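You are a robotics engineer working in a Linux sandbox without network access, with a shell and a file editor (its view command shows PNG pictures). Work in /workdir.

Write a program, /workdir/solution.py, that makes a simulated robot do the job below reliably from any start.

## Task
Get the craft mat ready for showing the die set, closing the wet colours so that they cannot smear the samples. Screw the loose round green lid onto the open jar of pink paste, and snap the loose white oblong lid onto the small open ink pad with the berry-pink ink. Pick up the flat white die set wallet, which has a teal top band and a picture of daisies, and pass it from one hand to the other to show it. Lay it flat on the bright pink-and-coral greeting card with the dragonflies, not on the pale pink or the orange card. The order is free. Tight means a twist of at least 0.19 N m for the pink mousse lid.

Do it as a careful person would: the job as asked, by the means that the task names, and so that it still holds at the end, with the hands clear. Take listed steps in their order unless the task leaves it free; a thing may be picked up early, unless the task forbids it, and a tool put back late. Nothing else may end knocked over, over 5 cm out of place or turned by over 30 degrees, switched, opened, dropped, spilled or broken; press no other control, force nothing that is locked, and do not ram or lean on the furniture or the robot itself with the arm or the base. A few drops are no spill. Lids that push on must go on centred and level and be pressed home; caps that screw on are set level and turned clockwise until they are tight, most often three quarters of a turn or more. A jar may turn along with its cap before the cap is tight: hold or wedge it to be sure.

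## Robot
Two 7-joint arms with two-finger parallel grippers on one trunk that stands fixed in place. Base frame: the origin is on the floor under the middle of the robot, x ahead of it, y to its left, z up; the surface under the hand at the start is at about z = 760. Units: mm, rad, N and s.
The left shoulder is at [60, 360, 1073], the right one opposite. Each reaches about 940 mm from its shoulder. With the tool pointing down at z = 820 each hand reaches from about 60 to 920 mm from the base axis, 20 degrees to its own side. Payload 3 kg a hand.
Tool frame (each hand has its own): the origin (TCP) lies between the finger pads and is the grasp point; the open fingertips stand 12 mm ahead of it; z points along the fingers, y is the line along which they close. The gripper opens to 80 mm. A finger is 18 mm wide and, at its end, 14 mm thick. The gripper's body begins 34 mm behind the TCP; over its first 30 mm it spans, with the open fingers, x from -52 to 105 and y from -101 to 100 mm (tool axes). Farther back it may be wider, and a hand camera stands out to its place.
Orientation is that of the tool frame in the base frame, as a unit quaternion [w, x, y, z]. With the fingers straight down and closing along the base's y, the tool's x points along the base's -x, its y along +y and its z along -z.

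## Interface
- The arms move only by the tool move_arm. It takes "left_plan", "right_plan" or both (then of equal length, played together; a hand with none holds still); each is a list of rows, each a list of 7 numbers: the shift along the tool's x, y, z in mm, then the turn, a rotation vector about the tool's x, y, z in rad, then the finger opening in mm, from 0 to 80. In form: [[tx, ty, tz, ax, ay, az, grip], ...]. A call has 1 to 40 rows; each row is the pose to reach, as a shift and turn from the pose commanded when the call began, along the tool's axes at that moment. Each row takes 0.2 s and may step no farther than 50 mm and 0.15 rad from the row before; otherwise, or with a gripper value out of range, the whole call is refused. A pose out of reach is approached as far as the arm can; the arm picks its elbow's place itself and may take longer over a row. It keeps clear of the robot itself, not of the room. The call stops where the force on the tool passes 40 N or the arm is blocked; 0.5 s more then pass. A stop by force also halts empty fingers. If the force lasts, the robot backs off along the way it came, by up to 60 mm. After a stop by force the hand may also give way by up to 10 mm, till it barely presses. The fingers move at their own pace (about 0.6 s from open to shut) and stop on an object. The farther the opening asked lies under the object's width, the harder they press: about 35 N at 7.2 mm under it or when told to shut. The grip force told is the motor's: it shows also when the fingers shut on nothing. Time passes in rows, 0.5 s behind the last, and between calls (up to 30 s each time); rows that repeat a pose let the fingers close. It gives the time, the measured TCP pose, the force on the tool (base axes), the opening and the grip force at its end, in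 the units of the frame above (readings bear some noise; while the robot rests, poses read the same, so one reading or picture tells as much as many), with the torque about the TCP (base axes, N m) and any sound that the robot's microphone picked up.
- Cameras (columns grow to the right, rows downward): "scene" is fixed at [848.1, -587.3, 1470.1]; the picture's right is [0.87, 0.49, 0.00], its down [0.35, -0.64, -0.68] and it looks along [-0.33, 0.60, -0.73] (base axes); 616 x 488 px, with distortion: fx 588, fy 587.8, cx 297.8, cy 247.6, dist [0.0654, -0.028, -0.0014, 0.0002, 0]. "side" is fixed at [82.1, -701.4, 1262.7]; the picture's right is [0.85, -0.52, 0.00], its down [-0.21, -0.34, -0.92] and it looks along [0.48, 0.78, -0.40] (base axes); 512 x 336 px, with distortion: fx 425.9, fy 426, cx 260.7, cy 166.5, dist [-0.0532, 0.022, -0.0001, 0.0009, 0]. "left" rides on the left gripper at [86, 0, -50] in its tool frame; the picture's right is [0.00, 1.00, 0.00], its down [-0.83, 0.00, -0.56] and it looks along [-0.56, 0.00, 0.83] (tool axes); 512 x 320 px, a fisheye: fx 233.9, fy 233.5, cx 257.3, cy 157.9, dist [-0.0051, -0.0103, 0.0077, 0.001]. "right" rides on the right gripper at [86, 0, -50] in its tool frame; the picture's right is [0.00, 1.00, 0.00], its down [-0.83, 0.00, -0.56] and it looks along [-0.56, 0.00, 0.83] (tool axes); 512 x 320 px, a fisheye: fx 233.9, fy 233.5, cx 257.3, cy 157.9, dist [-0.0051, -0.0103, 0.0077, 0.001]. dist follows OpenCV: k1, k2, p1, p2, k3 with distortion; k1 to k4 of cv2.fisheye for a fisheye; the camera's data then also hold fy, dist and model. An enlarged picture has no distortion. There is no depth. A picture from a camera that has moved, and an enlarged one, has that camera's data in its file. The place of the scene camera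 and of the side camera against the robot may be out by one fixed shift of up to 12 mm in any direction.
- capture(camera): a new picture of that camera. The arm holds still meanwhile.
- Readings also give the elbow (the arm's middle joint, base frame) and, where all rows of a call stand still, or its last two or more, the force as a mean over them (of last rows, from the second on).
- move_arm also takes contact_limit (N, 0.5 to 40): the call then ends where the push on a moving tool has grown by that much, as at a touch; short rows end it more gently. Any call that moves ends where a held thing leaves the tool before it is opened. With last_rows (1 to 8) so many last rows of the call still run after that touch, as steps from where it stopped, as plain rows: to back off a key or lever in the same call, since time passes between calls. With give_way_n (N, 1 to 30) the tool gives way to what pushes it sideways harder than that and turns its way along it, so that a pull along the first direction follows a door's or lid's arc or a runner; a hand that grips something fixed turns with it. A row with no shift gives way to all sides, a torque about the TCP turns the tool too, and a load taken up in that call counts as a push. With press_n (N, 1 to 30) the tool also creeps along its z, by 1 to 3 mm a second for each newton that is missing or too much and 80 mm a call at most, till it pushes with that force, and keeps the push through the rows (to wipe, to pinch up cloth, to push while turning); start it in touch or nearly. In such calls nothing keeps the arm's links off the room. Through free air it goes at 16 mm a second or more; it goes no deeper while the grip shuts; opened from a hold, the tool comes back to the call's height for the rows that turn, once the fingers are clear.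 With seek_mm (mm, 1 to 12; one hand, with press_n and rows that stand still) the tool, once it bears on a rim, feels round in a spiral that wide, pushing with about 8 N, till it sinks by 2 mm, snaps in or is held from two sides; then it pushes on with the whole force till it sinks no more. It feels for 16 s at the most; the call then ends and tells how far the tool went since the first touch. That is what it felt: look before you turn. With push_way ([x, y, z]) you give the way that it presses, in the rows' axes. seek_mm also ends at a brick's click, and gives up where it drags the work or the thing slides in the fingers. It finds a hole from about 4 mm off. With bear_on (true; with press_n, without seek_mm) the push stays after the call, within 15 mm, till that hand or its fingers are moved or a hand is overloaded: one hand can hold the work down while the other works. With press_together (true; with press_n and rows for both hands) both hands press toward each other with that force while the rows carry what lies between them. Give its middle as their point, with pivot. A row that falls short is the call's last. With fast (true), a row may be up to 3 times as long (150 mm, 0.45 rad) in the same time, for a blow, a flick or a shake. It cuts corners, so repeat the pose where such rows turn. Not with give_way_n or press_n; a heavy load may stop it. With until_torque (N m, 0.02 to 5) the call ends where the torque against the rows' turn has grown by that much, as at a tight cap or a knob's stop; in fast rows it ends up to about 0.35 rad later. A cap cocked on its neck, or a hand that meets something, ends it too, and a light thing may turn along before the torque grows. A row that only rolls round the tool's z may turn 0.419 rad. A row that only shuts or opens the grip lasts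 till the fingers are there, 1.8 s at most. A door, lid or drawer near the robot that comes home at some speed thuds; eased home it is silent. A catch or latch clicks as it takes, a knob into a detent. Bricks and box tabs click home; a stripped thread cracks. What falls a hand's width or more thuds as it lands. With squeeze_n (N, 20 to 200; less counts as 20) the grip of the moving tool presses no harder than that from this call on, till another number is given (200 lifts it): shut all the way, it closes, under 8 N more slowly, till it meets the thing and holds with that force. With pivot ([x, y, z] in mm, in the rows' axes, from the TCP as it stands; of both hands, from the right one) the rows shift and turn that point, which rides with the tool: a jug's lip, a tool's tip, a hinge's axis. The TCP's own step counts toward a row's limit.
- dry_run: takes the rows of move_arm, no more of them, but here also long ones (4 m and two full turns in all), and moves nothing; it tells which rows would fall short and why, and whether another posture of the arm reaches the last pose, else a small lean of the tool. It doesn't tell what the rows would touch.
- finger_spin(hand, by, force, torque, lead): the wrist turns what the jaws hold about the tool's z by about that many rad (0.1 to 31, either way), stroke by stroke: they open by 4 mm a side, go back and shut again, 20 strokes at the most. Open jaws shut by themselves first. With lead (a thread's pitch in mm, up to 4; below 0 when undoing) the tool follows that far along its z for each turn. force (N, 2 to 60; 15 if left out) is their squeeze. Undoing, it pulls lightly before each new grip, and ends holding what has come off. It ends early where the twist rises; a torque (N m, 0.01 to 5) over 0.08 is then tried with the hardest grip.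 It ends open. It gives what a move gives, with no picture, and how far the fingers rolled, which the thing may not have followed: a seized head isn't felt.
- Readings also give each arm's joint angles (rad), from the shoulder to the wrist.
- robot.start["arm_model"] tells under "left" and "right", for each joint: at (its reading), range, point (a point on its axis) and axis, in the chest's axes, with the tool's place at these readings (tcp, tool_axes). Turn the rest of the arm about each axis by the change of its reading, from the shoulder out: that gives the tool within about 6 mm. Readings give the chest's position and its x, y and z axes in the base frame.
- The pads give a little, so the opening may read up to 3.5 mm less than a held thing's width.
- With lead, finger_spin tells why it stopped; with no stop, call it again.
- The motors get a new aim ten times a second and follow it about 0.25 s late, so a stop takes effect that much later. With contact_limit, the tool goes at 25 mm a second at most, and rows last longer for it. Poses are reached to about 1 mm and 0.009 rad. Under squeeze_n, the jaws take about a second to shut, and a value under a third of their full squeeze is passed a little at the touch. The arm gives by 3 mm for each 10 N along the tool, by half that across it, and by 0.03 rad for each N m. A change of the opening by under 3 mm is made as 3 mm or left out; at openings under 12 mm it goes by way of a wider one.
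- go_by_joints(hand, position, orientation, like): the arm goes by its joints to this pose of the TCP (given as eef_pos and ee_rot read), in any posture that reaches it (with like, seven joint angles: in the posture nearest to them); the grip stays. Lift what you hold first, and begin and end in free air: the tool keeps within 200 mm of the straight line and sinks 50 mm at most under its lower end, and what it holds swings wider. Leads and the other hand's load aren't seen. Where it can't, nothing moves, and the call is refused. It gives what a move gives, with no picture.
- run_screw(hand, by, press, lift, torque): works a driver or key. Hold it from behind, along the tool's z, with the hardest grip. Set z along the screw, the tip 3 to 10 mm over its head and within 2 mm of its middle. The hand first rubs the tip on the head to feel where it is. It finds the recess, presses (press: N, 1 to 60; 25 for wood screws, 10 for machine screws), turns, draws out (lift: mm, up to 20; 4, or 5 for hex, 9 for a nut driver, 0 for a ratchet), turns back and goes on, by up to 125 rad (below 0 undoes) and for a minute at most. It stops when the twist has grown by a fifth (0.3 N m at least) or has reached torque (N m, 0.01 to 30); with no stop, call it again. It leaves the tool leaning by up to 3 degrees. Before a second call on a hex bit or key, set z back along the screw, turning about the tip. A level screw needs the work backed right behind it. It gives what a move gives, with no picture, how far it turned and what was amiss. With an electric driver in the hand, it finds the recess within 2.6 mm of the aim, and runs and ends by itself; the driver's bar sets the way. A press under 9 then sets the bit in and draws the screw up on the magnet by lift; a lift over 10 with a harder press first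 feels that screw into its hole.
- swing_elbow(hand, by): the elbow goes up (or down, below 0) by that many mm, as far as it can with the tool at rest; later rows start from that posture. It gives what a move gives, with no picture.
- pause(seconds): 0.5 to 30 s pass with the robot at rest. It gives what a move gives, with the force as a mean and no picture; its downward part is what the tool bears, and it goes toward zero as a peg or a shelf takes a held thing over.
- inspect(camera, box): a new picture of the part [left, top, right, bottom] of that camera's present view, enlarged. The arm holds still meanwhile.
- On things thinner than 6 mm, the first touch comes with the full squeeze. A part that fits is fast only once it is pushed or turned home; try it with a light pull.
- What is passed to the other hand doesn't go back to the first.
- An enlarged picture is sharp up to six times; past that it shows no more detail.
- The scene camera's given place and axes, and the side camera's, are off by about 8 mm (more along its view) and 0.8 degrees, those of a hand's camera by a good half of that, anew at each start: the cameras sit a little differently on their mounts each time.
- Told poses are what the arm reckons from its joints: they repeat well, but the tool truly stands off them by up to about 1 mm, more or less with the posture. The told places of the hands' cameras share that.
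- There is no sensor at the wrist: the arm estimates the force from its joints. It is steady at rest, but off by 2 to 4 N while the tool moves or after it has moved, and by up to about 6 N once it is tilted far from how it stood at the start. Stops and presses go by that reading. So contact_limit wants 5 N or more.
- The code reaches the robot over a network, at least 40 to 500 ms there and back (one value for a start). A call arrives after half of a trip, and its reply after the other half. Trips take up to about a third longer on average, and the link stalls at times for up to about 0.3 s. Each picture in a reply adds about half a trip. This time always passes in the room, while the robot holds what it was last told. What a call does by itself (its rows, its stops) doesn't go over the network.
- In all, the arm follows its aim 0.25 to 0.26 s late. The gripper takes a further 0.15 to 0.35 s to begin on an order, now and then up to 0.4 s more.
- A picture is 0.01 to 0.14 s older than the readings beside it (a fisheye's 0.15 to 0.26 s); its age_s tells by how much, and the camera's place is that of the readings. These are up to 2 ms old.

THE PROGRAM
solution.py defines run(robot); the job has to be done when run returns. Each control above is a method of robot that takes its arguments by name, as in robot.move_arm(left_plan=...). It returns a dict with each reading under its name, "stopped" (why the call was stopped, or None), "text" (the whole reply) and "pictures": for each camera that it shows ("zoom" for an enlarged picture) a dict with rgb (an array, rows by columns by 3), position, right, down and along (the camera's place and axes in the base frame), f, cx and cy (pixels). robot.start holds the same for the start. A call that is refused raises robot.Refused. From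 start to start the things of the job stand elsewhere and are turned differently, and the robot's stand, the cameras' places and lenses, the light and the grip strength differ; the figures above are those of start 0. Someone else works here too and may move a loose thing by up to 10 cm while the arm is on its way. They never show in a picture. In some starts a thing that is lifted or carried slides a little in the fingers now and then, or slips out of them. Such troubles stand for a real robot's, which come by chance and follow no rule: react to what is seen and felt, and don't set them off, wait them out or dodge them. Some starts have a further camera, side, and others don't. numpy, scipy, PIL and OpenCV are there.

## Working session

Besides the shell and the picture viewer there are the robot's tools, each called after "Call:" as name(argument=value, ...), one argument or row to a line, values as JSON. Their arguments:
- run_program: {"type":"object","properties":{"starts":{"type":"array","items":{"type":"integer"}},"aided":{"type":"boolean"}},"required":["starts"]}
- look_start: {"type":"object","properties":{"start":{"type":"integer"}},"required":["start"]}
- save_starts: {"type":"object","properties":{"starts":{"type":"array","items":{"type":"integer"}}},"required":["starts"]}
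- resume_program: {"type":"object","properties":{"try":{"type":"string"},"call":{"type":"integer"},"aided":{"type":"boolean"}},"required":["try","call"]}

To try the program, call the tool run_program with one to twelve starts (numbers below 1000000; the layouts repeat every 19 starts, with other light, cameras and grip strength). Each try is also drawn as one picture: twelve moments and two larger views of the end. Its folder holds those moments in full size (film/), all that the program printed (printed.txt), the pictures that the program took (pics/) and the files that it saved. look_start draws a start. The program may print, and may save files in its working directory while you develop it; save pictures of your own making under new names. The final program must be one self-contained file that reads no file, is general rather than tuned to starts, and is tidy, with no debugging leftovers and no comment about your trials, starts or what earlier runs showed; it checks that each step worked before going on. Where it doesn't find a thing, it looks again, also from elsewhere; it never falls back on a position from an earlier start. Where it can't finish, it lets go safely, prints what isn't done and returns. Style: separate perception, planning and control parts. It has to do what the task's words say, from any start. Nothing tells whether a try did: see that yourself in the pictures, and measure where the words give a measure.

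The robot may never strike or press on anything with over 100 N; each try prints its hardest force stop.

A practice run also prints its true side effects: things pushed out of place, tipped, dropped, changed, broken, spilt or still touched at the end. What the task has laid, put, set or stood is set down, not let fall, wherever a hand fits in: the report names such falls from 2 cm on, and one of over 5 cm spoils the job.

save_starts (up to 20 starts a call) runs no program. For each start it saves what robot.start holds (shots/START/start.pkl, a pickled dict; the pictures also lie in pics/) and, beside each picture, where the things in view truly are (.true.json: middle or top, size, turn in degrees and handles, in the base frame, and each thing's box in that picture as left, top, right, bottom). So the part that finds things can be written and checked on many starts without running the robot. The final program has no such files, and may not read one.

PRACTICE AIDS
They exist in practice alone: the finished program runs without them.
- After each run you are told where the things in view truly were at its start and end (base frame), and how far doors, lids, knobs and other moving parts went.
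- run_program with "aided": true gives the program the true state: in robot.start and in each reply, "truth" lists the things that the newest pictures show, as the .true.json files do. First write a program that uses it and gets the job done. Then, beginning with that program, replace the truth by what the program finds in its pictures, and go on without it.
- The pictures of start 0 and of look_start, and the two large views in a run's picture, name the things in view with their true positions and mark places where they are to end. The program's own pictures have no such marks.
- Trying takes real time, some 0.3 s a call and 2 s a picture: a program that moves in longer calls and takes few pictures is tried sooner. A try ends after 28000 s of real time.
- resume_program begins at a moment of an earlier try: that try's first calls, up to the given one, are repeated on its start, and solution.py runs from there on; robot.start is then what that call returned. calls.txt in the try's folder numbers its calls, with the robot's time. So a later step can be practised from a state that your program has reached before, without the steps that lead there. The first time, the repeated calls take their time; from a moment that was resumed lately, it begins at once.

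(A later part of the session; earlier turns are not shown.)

```bash
cd /workdir && grep -E "LID|TROUBLE|TOUCH|REFUSED|snap" runs/014_start72/log.txt | cut -c1-190; grep -A70 -m1 room runs/014_start72/log.txt | cut -c1-220
```

```text
 42   83.5 TOUCH white lid True [0.29 0.04 0.56]
 43   86.3     . r <[641.1 -55.2 787.6] yaw -65.9 tilt 179.6> miss 2.9 0.006 w 66.7 35.2 F [-1.7 -1.7 21.7] press_n=22  heard: snap
 69  122.5 TOUCH green lid True [ 0.28 -0.32 -0.05]
 78  134.8 LID [2.26 0.17 6.9 ] twist 0.0
 91  158.6 LID [1.74 1.26 6.98] twist 0.08
105  183.7 LID [1.42 1.41 6.35] twist -0.020000000000000018
119  208.7 LID [1.09 0.82 5.78] twist 0.02
132  232.8 LID [1.11 0.61 5.42] twist 0.03
145  256.5 LID [0.15 0.79 5.21] twist 0.04
158  280.7 LID [1.09 1.22 4.71] twist 0.25
158  280.7   room [np.float64(0.008264462809917356), np.float64(1.0)]
159  283.3     . r <[ 888.8 -105.8 1009.9] yaw 41.8 tilt 150.2> miss 0.2 0.005 w 80.0 0.1 F [ 2.5 -0.7 -0.6]   
160  287.7     . r <[ 444.4  109.9 1009.8] yaw 179.8 tilt 99.8> miss 0.6 0.004 w 80.0 0.0 F [ 3.2  0.  -1.9] joints  
161  289.7     . r <[394.3 110.4 871.2] yaw 179.9 tilt 99.7> miss 0.5 0.004 w 80.0 0.1 F [ 2.4  1.1 -1.9]   
162  291.4     . l <[ 418.9  282.9 1032.1] yaw 129.9 tilt 179.9> miss 0.7 0.002 w 80.0 0.1 F [-0.3  0.1  2. ] joints  
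164  293.8     . l <[ 477.3  227.4 1045.2] yaw 170.1 tilt 155.0> miss 0.2 0.002 w 80.0 0.1 F [-0.1  1.9  1.7] joints  
165  293.8   find wallet 0.86 [464.64 229.72 850.33]
165  293.8   measure wallet 0.96 <[464.7 230.2 853.2] yaw 0.2 tilt 0.0> | true [463.0, 230.0, 848.0] -90.0 0 [847.0, 848.0]
166  296.6     . l <[ 399.6  420.8 1060.2] yaw 179.8 tilt 179.9> miss 0.9 0.004 w 80.0 0.1 F [-1.8  1.4  0.9] joints  
167  300.0     . r <[393.3 170.2 871.3] yaw 179.9 tilt 99.8> miss 0.6 0.003 w 80.0 0.1 F [ 0.5 -1.9 -2.6] contact_limit=8  
168  303.0     . r <[393.5 170.  871.3] yaw 179.9 tilt 99.7> miss 0.4 0.004 w 2.3 35.4 F [ 0.4 -2.  -2.4]   
169  305.1     . r <[393.8 170.2 950.9] yaw 179.9 tilt 99.8> miss 0.3 0.003 w 2.3 35.6 F [ 1.4 -1.8 -3.5]   
170  308.1     . r <[429.3 -31.5 958.1] yaw -180.0 tilt 90.1> miss 0.5 0.003 w 2.3 35.3 F [ 2.3  1.  -2.3]   
171  310.0     . l <[ 454.5   83.1 1142.2] yaw 129.9 tilt 179.8> miss 1.0 0.004 w 80.0 0.0 F [-0.1  0.9  2.1] joints  
173  312.5     . l <[ 512.9   28.2 1154.8] yaw 169.9 tilt 155.1> miss 0.5 0.002 w 80.0 0.1 F [-0.9  1.2  0.7] joints  
174  312.5   find wallet 0.78 [500.25  30.25 960.  ]
174  312.5   measure wallet 0.96 <[500.   33.  961.9] yaw -0.6 tilt 1.0> | true [499.0, 33.0, 957.0] -90.0 0 [956.0, 958.0]
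175  316.0     . l <[ 501.   214.4 1059. ] yaw 179.5 tilt 89.0> miss 0.6 0.004 w 80.0 0.0 F [0.8 7.5 5.6] joints  
176  317.7     . l <[501.2 143.6 958.9] yaw 179.3 tilt 89.0> miss 0.8 0.006 w 80.0 0.1 F [1.9 6.7 5.3]   
177  320.7     . l <[500.2  93.8 959.1] yaw 179.4 tilt 89.0> miss 0.4 0.005 w 80.0 0.0 F [0.6 7.5 4.5] contact_limit=8  
178  323.4     . l <[500.3  94.  958.7] yaw 179.3 tilt 89.5> miss 0.4 0.007 w 2.3 35.7 F [0.3 7.7 4.7]   
179  325.4     . r <[429.3 -31.1 957.6] yaw -180.0 tilt 89.8> miss 0.5 0.004 w 80.0 0.0 F [ 2.1  0.1 -3.9]   
180  327.4     . r <[ 429.  -131.1  957.8] yaw -180.0 tilt 89.8> miss 0.5 0.004 w 80.0 0.0 F [ 2.9 -0.8 -2.4]   
181  328.6     . r <[ 429.4 -130.9 1009.6] yaw 180.0 tilt 90.2> miss 0.4 0.006 w 80.0 0.0 F [ 2.1 -0.5 -2.5]   
182  331.6     . r <[ 454.4  -19.7 1142.2] yaw -129.9 tilt 179.9> miss 0.5 0.002 w 80.0 0.0 F [ 0.  -0.7 -0.6] joints  
184  334.3     . r <[ 513.    36.3 1154. ] yaw -170.4 tilt 154.9> miss 0.8 0.008 w 80.0 0.0 F [ 0.7  1.1 -0.9] joints  
185  334.3   find wallet 0.79 [500.19  29.18 959.86]
185  334.3   measure wallet 0.9 <[499.3  31.6 961. ] yaw -0.2 tilt 1.3> | true [499.0, 33.0, 958.0] -90.0 1 [955.0, 961.0]
186  338.3     . r <[ 400.1 -419.8 1059.8] yaw -179.9 tilt 180.0> miss 0.3 0.002 w 80.0 0.1 F [2.2 0.7 1.7] joints  
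187  342.1     . l <[743.5 234.3 925.3] yaw -175.5 tilt 126.5> miss 0.4 0.003 w 2.3 34.8 F [-1.2  4.5  4.1]   
188  342.1   find dragonfly card 0.83 [748.74 196.34 768.  ]
189  344.1     . l <[743.7 234.6 879. ] yaw -175.5 tilt 126.5> miss 0.3 0.003 w 2.3 35.2 F [0.7 3.3 3.2]   
190  346.3     . l <[743.7 234.2 860.8] yaw -175.5 tilt 126.5> miss 0.3 0.003 w 2.3 34.6 F [-0.3  3.7  3.5] contact_limit=6  
191  349.1     . l <[743.6 234.1 860.6] yaw -175.5 tilt 126.5> miss 0.4 0.003 w 79.6 0.5 F [-0.5  3.6  3.4]   
192  353.8     . l <[742.1 248.4 815.1] yaw -175.6 tilt 149.4> miss 0.5 0.003 w 79.6 0.0 F [-1.2  1.   2.5]   
193  356.8     . l <[740.2 269.2 815.7] yaw -175.6 tilt 149.4> miss 0.6 0.003 w 79.6 0.0 F [-0.8  1.8  2.7]   
194  358.5     . l <[739.9 299.2 935.8] yaw -175.5 tilt 149.5> miss 0.8 0.004 w 79.6 0.0 F [0.2 1.1 1.4]   
195  359.7     . l <[ 740.   299.1 1009.9] yaw -175.5 tilt 149.5> miss 0.6 0.005 w 79.6 0.1 F [-1.5  1.8  1.9]   
196  361.8     . l <[ 701.4  252.9 1010. ] yaw 129.9 tilt 179.9> miss 0.7 0.002 w 79.6 0.0 F [-1.   1.4  0.4] joints  
198  364.6     . l <[ 743.6  185.6 1010.4] yaw 80.2 tilt 154.9> miss 0.6 0.004 w 79.6 0.1 F [-1.4 -0.3  1.1] joints  
199  364.6   find wallet 0.8 [746.5  193.56 777.88]
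199  364.6   measure wallet 0.94 <[748.6 190.3 777.6] yaw 4.9 tilt 1.8> | true [746.0, 191.0, 775.0] -86.0 1 [772.0, 778.0]
199  364.6 LAID <[748.6 190.3 777.6] yaw 4.9 tilt 1.8> <[746.3 198.4 773.9] yaw 5.3 tilt 0.0>
200  369.1     . l <[ 400.6  420.  1059.6] yaw 179.9 tilt 179.7> miss 0.7 0.006 w 79.6 0.0 F [-0.7  0.2  1.8] joints  
200  369.1 END 291
```

View /workdir/runs/014_start72/film.png

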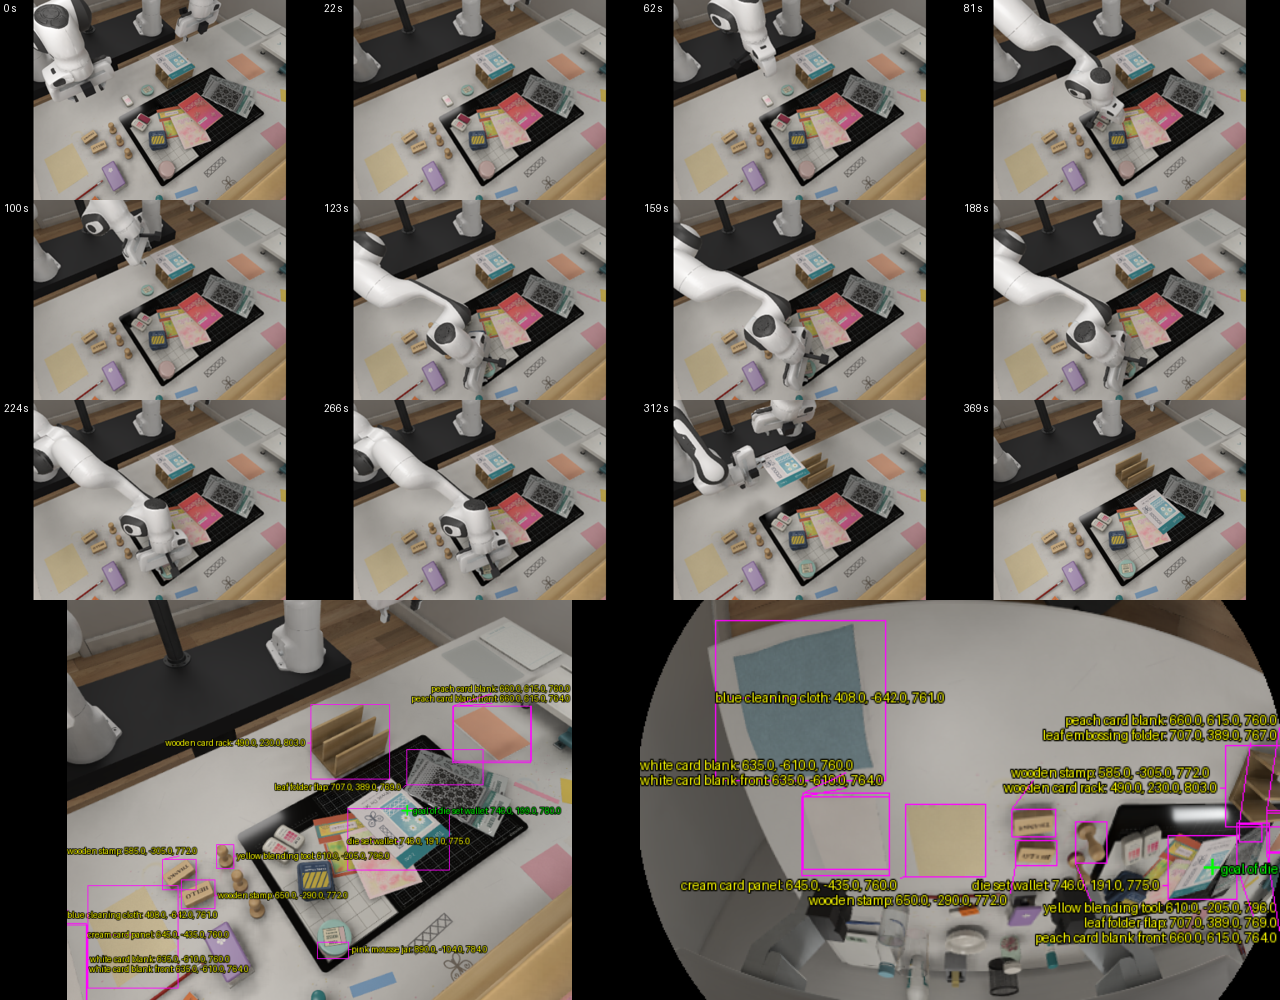

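```bash
cd /workdir; ls; wc -l src/*.py dev/log.py; cat dev/build.sh; cat src/a_geometry.py src/b_perception.py
```

```text
dev
pics
runs
shots
solution.py
src
start0
tools_list.py
  105 src/a_geometry.py
  301 src/b_perception.py
   64 src/c_things.py
   66 src/d_relief.py
   68 src/e_arm.py
  162 src/f_plan.py
  147 src/g_hand.py
  331 src/h_job.py
   33 dev/log.py
 1277 total
#!/bin/bash
# dev build (with logging) unless called with "final"
cd /workdir
if [ "$1" = final ]; then cat src/*.py | grep -v '#DEV$' > solution.py; else cat src/*.py dev/log.py > solution.py; fi
python3 -c "import ast;ast.parse(open('solution.py').read())" && python3 -B -c "import solution"
import itertools
from dataclasses import dataclass

import cv2
import numpy as np
from scipy import ndimage
from scipy.optimize import least_squares
from scipy.spatial.transform import Rotation


class Trouble(Exception):
    """A step has not worked."""


# ======================================================================================
# Geometry (mm and rad; poses are in the base frame unless said otherwise)
# ======================================================================================

UP = np.array([0.0, 0.0, 1.0])
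AHEAD, LEFT = np.eye(3)[:2]
TABLE_Z = 760.0
TABLE_MIDDLE, TABLE_HALF = (600, 0), (400, 520)  # the part of the table that the arms reach
OPEN = 80.0  # the fingers' full opening
rad = np.radians


def unit(vector):
    return np.asarray(vector, float) / np.linalg.norm(vector)


def turn(vector):
    """Rotation matrix of a rotation vector."""
    return Rotation.from_rotvec(vector).as_matrix()


def turn_vector(matrix):
    return Rotation.from_matrix(matrix).as_rotvec()


def heading(angle):
    return np.array([np.cos(angle), np.sin(angle), 0.0])


def axes_from(z, y):
    """Axes with this z, and with y as near to the given one as can be."""
    z = unit(z)
    y = unit(y - np.dot(y, z) * z)
    return np.column_stack([np.cross(y, z), y, z])


def leaning(azimuth, lean):
    """Tool axes pointing down, with the camera towards azimuth and the fingers leant that way."""
    out = heading(azimuth)
    return axes_from(out * np.sin(lean) - UP * np.cos(lean), np.cross(out, UP))


@dataclass
class Pose:
    p: np.ndarray
    R: np.ndarray

    @staticmethod
    def level(x, y, z, yaw):
        return Pose(np.array([x, y, z], float), turn(yaw * UP))

    def __matmul__(self, other):
        return Pose(self.apply(other.p), self.R @ other.R)

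    def apply(self, points):
        return np.asarray(points, float) @ self.R.T + self.p

    def inverse(self):
        return Pose(-self.R.T @ self.p, self.R.T)

    def shifted(self, shift):
        return Pose(self.p + shift, self.R)

    def raised(self, height):
        return self.shifted(height * UP)

    def not_below(self, z):
        return self.raised(max(z - self.p[2], 0))

    def swung(self, point, rotation):
        """Turned about a point by a rotation vector."""
        return Pose(point + turn(rotation) @ (self.p - point), turn(rotation) @ self.R)

    def changed(self, change):
        """Shifted by change[:3] and turned by change[3:], both in its own axes."""
        return self @ Pose(change[:3], turn(change[3:]))

    def near(self, other, distance, angle=np.inf):
        return np.linalg.norm(self.p - other.p) < distance and np.linalg.norm(turn_vector(self.R.T @ other.R)) < angle

    @property
    def yaw(self):
        return np.arctan2(self.R[1, 0], self.R[0, 0])

    @property
    def tilt(self):
        return np.arccos(np.clip(self.R[2, 2], -1, 1))


# The hand camera in the tool frame; its axes are the picture's right, down and along.
CAMERA = Pose(np.array([86.0, 0.0, -50.0]), axes_from([-np.sin(rad(34)), 0.0, np.cos(rad(34))], np.array([-1.0, 0.0, 0.0])))


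# ======================================================================================
# Perception: pictures
# ======================================================================================

class View:
    """A picture of a hand camera, plain (fisheye) or enlarged (pinhole), with the fingers' opening."""

    def __init__(self, picture, opening, mount=np.zeros(6), cast=np.ones(3)):
        self.picture = picture
        self.opening = opening
        self.told = Pose(np.array(picture["position"], float), axes_from(picture["along"], np.array(picture["down"])))
        self.camera = self.told.changed(mount)
        self.rgb = picture["rgb"].astype(np.float32) / np.float32(cast)
        self.focal = np.array([picture["f"], picture.get("fy", picture["f"])])
        self.centre = np.array([picture["cx"], picture["cy"]])
        self.fisheye = picture.get("dist") if picture.get("model") == "fisheye" else None

    def project(self, points):
        local = self.camera.inverse().apply(points)
        if self.fisheye is None:
            return local[..., :2] / np.maximum(local[..., 2:], 1e-3) * self.focal + self.centre
        radius = np.hypot(local[..., :1], local[..., 1:2]) + 1e-9
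        angle = np.arctan2(radius, local[..., 2:])
        angle = angle * np.polyval([*self.fisheye[::-1], 1.0], angle ** 2)
        return local[..., :2] / radius * angle * self.focal + self.centre

    def unobstructed(self, points):
        """Which points lie in the lens's field and not behind the hand's own fingers or body."""
        local = self.camera.inverse().apply(points)
        free = local[..., 2] > np.cos(rad(60)) * np.linalg.norm(local, axis=-1)
        ray = local @ CAMERA.R.T
        for face in (10.0, -10.0):
            share = (face - CAMERA.p[0]) / np.minimum(ray[..., 0], -1e-6)
            aside = np.abs(share * ray[..., 1]) - self.opening / 2
            ahead = CAMERA.p[2] + share * ray[..., 2]
            free &= (share > 1) | ~((ahead < -26) | ((ahead < 14) & (aside > -3) & (aside < 32)))
        return free

    def sample(self, image, points):
        """The image's values at a 2D array of points in the room, and where they are valid."""
        pixels = self.project(points).astype(np.float32)
        inside = np.all((pixels >= 1) & (pixels <= np.array(image.shape[1::-1]) - 2), axis=-1)
        return cv2.remap(image, pixels, None, cv2.INTER_LINEAR), inside & self.unobstructed(points)


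def plane_points(frame, half, step):
    """A grid in the frame's xy plane: columns go along its x, rows along its y."""
    x, y = (np.arange(-h, h + step / 2, step) for h in np.broadcast_to(half, 2))
    return frame.apply(np.stack([*np.meshgrid(x, y), np.zeros((len(y), len(x)))], axis=-1))


def colour_cast(pictures):
    """The camera's colour of grey, taken from the bright parts of its pictures (mostly the table)."""
    pixels = np.concatenate([picture["rgb"][:200, 100:-100].reshape(-1, 3) for picture in pictures]).astype(float)
    bright = pixels[(pixels.min(axis=1) > np.median(pixels.min(axis=1))) & (pixels.max(axis=1) < 245)]
    return np.median(bright / bright[:, 1:2], axis=0)


def chroma(rgb):
    """Red and blue against green, free of the brightness."""
    level = rgb.mean(axis=-1) + 15
    return (rgb[..., 0] - rgb[..., 1]) / level, (rgb[..., 2] - rgb[..., 1]) / level


def colour_filter(hue, width, rise, fall=(8.0, 9.0)):
    """A filter that gives 1 within width of a hue (degrees), where the strength lies between the two ramps."""
    def passes(rgb):
        red, blue = chroma(cv2.GaussianBlur(rgb, None, 0.6))
        strength = np.hypot(red, blue)
        off = np.abs((np.degrees(np.arctan2(blue, red)) - hue + 180) % 360 - 180)
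        return np.float32(np.clip(2 - off / width, 0, 1) * np.interp(strength, [*rise, *fall], [0, 1, 1, 0]))
    return passes


def redness(rgb):
    return chroma(rgb)[0]


def darkness(rgb):
    return -rgb[..., 1]


# ======================================================================================
# Perception: finding and measuring flat patterns
# ======================================================================================

@dataclass
class Patch:
    """A polygon on a thing's top face. It runs counter-clockwise round what the colour filter shows
    brighter, clockwise round a hole; depth is the height of a side in the same colour."""
    corners: np.ndarray
    value: float = 1.0
    depth: float = 0.0
    closed: bool = True


def oblong(x, y, length, width, radius=0.0):
    corners = []
    for quarter, (sx, sy) in enumerate([(1, 1), (-1, 1), (-1, -1), (1, -1)]):
        middle = np.array([x + sx * (length / 2 - radius), y + sy * (width / 2 - radius)])
        steps = np.linspace(0, 1, 4) if radius else [0]
        corners += [middle + radius * heading((quarter + s) * np.pi / 2)[:2] for s in steps]
    return np.array(corners)


def disc(radius):
    return radius * np.array([heading(a)[:2] for a in np.linspace(0, 2 * np.pi, 120, endpoint=False)])


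@dataclass
class Pattern:
    """What a top face looks like through a colour filter, with a blank margin round it."""
    colour: callable
    patches: list
    margin: float = 5.0

    @property
    def radius(self):
        return max(np.linalg.norm(patch.corners, axis=1).max() for patch in self.patches)

    def template(self, yaw, step):
        """The pattern drawn at this yaw, and the mask of the patches with their margin."""
        half = int((self.radius + self.margin) / step) + 2
        drawn, covered = np.zeros((2, 6 * half + 3, 6 * half + 3), np.float32)
        for patch in self.patches:
            corners = np.int32(np.round((patch.corners @ turn(yaw * UP)[:2, :2].T / step + half) * 3 + 1))
            cv2.fillPoly(drawn, [corners], patch.value)
            cv2.fillPoly(covered, [corners], 1.0)
        drawn, covered = (cv2.resize(a, (2 * half + 1,) * 2, interpolation=cv2.INTER_AREA) for a in (drawn, covered))
        return drawn, np.float32(ndimage.distance_transform_edt(covered < 0.5) <= self.margin / step)

    def edges(self):
        """Points along the outlines, the normals towards their darker side, and their depths."""
        outlines = [np.vstack([p.corners, p.corners[:1]]) if p.closed else p.corners for p in self.patches]
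        spacing = sum(np.linalg.norm(np.diff(outline, axis=0), axis=1).sum() for outline in outlines) / 240
        rows = []
        for patch, outline in zip(self.patches, outlines):
            for a, b in zip(outline, outline[1:]):
                count = int(round(np.linalg.norm(b - a) / spacing))
                normal = np.cross([*unit(b - a), 0], UP)
                rows += [[*(a + (b - a) * (k + 1) / (count + 1)), 0, *normal, patch.depth] for k in range(count)]
        rows = np.array(rows)
        return rows[:, :3], rows[:, 3:6], rows[:, 6]


def search(views, pattern, frames, half, step, yaws):
    """Slides and turns the pattern over the frames' planes. Returns its best pose and score (1 is a full match)."""
    images = [pattern.colour(view.rgb) for view in views]
    templates = [pattern.template(yaw, step) for yaw in yaws]
    best, best_score = None, -np.inf
    for frame in frames:
        grid = plane_points(frame, np.add(half, pattern.radius + pattern.margin), step)
        total, weights = np.zeros((2, *grid.shape[:2]), np.float32)
        for view, image in zip(views, images):
            values, valid = view.sample(image, grid)
            sight = view.camera.p - grid
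            weight = valid * ((sight @ frame.R[:, 2]) ** 2 / np.sum(sight ** 2, axis=-1)) ** 3
            total += weight * values
            weights += weight
        seen = total / np.maximum(weights, 1e-9)
        for yaw, (drawn, mask) in zip(yaws, templates):
            overlap = cv2.filter2D(seen, -1, drawn, borderType=cv2.BORDER_CONSTANT)
            present = cv2.filter2D(seen ** 2, -1, mask, borderType=cv2.BORDER_CONSTANT)
            score = (2 * overlap - present) / np.sum(drawn ** 2)
            if score.max() > best_score:
                best_score = float(score.max())
                best = Pose(grid[np.unravel_index(score.argmax(), score.shape)], frame.R @ turn(yaw * UP))
    return best, best_score


def find_edges(view, image, pattern_edges, pose, reach):
    """Looks for each edge point within reach of where the pose puts it.

    Returns the points that were found, their normals, their pixels and the picture's way across the edge.
    """
    points, normals, depths = pattern_edges
    side_seen = np.sum((pose.inverse().apply(view.camera.p) - points) * normals, axis=1) > 0
    rim = points - np.outer(depths * side_seen, UP)
    offsets = np.arange(-24, 25) * reach / 16
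    profiles, valid = view.sample(image, pose.apply(rim[:, None] + offsets[:, None] * normals[:, None]))
    slope = -ndimage.gaussian_filter1d(profiles, 2.5, order=1, mode="nearest")
    peak = 8 + slope[:, 8:-8].argmax(axis=1)
    before, top, after = (slope[np.arange(len(rim)), peak + k] for k in (-1, 0, 1))
    use = valid.all(axis=1) & (top > 1e-4) & (top >= before) & (top >= after)
    if use.sum() < 12:
        return None
    use &= top > 0.2 * np.median(top[use])
    shift = offsets[peak] + (after - before) / np.maximum(2 * top - before - after, 1e-9) * reach / 32
    edge = (rim + shift[:, None] * normals)[use]
    pixels = view.project(pose.apply(edge))
    along = view.project(pose.apply(edge + 0.1 * np.cross(UP, normals[use]))) - pixels
    return rim[use], normals[use], pixels, along[:, ::-1] * [1, -1] / np.linalg.norm(along, axis=1, keepdims=True)


def refine(views, pattern, start, spread, reaches):
    """Fits the pattern's edges to the views; spread tells how far each of the pose's six numbers may be off.

    Returns the pose, and the share of the edges that lie in place in the view that shows most of them.
    """
    edges = pattern.edges()
    images = [pattern.colour(view.rgb) for view in views]
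    spread = np.array([*spread, 0.5])  # the seventh number lets all patches swell, as blur makes them
    scaled = np.zeros(7)
    for reach in reaches:
        pose = start.changed((scaled * spread)[:6])
        found = [(view, find_edges(view, image, edges, pose, reach)) for view, image in zip(views, images)]
        found = [(view, *hits) for view, hits in found if hits]
        if not found:
            return start, 0.0

        def misses(x):
            moved, swell = start.changed((x * spread)[:6]), x[6] * spread[6]
            return [np.sum((view.project(moved.apply(rim + swell * normals)) - pixels) * across, axis=1)
                    for view, rim, normals, pixels, across in found]

        for _ in range(4):
            off = np.concatenate(misses(scaled))
            noise = max(1.5 * np.median(np.abs(off)), 0.3)
            weight = 0.4 / noise / (1 + (off / (2.5 * noise)) ** 2)
            scaled = least_squares(lambda x: np.append(np.concatenate(misses(x)) * weight, x), scaled, method="lm").x
    in_place = max(np.sum(np.abs(off) < 2.0) for off in misses(scaled))
    global DBG; DBG=(scaled[6]*spread[6],noise)  #DEV
    return start.changed((scaled * spread)[:6]), in_place / len(edges[0])


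# ======================================================================================
# Perception: how a hand camera truly sits on its mount
# ======================================================================================

FINGER_CORNER = 49.0  # the outer corners of the open finger pads, either side of FINGER_FACE
FINGER_FACE = Pose(np.array([9.0, 0.65, 9.9]), axes_from([1, 0, 0], UP))
FINGER_PADS = Pattern(darkness, [Patch(np.array([[0, -13], [0, 0], [-8, 0]]) + [FINGER_CORNER, 0], closed=False),
                                 Patch(np.array([[8, 0], [0, 0], [0, -13]]) - [FINGER_CORNER, 0], closed=False)])


def finger_face(views):
    """Where the open finger pads appear, in the camera's frame, or None. Only they are dark in every view."""
    view = View({**views[0].picture, "rgb": np.max([other.picture["rgb"] for other in views], axis=0)}, np.inf)
    told = view.told @ CAMERA.inverse() @ FINGER_FACE
    starts = [told.changed(np.array([x, y, 0, 0, 0, 0])) for x in (-5, 5) for y in (-8, 0, 8)]
    fits = [refine([view], FINGER_PADS, start, [5, 5, 8, 1e-4, 1e-4, 0.02], (10, 5, 2, 1.2)) for start in starts]
    face, share = max(fits, key=lambda fit: fit[1])
    return view.told.inverse() @ face if share > 0.85 else None


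def match_features(views):
    """For pairs of views, the rays (each in its camera's frame) along which both see the same feature."""
    grid = plane_points(Pose.level(*TABLE_MIDDLE, TABLE_Z, 0), TABLE_HALF, 1.0)
    sift = cv2.SIFT_create(2500, contrastThreshold=0.012)
    found = []
    for view in views:
        grey, valid = view.sample(view.rgb[..., 1].copy(), grid)
        valid &= np.linalg.norm(grid - view.camera.p, axis=-1) < 600
        grey = np.clip(grey * 200 / np.percentile(grey[valid], 90), 0, 255).astype(np.uint8)
        keys = sift.detect(grey, ndimage.binary_erosion(valid, iterations=8).astype(np.uint8))
        upright = {key.pt: cv2.KeyPoint(*key.pt, key.size, 0, key.response, key.octave) for key in keys}
        keys, marks = sift.compute(grey, list(upright.values()))
        rays = view.told.inverse().apply(np.reshape([[*key.pt, 0.0] for key in keys], (-1, 3)) + grid[0, 0])
        found.append((rays / np.linalg.norm(rays, axis=1, keepdims=True), marks))
    pairs = []
    for (i, (a, marks_a)), (j, (b, marks_b)) in itertools.combinations(enumerate(found), 2):
        matches = cv2.BFMatcher().knnMatch(marks_a, marks_b, k=2) if min(len(a), len(b)) > 8 else []
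        good = [best for best, second in matches if best.distance < 0.7 * second.distance]
        if len(good) >= 8:
            pairs.append((i, j, a[[m.queryIdx for m in good]], b[[m.trainIdx for m in good]]))
    return pairs


def calibrate_mount(views):
    """The change of the camera's told pose that makes the views' rays meet and puts the fingers in place."""
    pairs = match_features(views)
    face = finger_face(views)
    corners = [[-FINGER_CORNER, 0, 0], [FINGER_CORNER, 0, 0]]
    true_corners = (CAMERA.inverse() @ FINGER_FACE).apply(corners)

    def finger_misses(change):
        if face is None:
            return np.zeros(4)
        seen, meant = face.apply(corners), (true_corners - change[:3]) @ turn(change[3:6])
        return (meant[:, :2] - seen[:, :2] * meant[:, 2:] / seen[:, 2:]).ravel()

    def ray_misses(change):
        """By how many mrad each pair of rays misses the plane through both cameras."""
        cameras = [view.told.changed(change[:6] + own) for view, own in zip(views, change[6:].reshape(-1, 6))]
        angles = [np.zeros(1)]
        for i, j, a, b in pairs:
            base = unit(cameras[j].p - cameras[i].p)
            a, b = a @ cameras[i].R.T, b @ cameras[j].R.T
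            angles.append(np.cross(a, b) @ base / np.sqrt(2 - (a @ base) ** 2 - (b @ base) ** 2))
        return 1000 * np.concatenate(angles)

    # Six numbers for the mount, and six small ones for the arm's own error at each view.
    spread = np.concatenate([np.repeat([6.0, 0.008], 3), np.tile(np.repeat([0.4, 0.0007], 3), len(views))])
    scaled = np.zeros(len(spread))
    for noise in (30, 15, 8, 4, 2, 2):
        weight = 1.5 / noise / (1 + (ray_misses(scaled * spread) / noise) ** 2)
        scaled = least_squares(lambda x: np.concatenate([ray_misses(x * spread) * weight,
                                                         finger_misses(x * spread) / 0.1, x]), scaled, method="lm").x
    return (scaled * spread)[:6]
```

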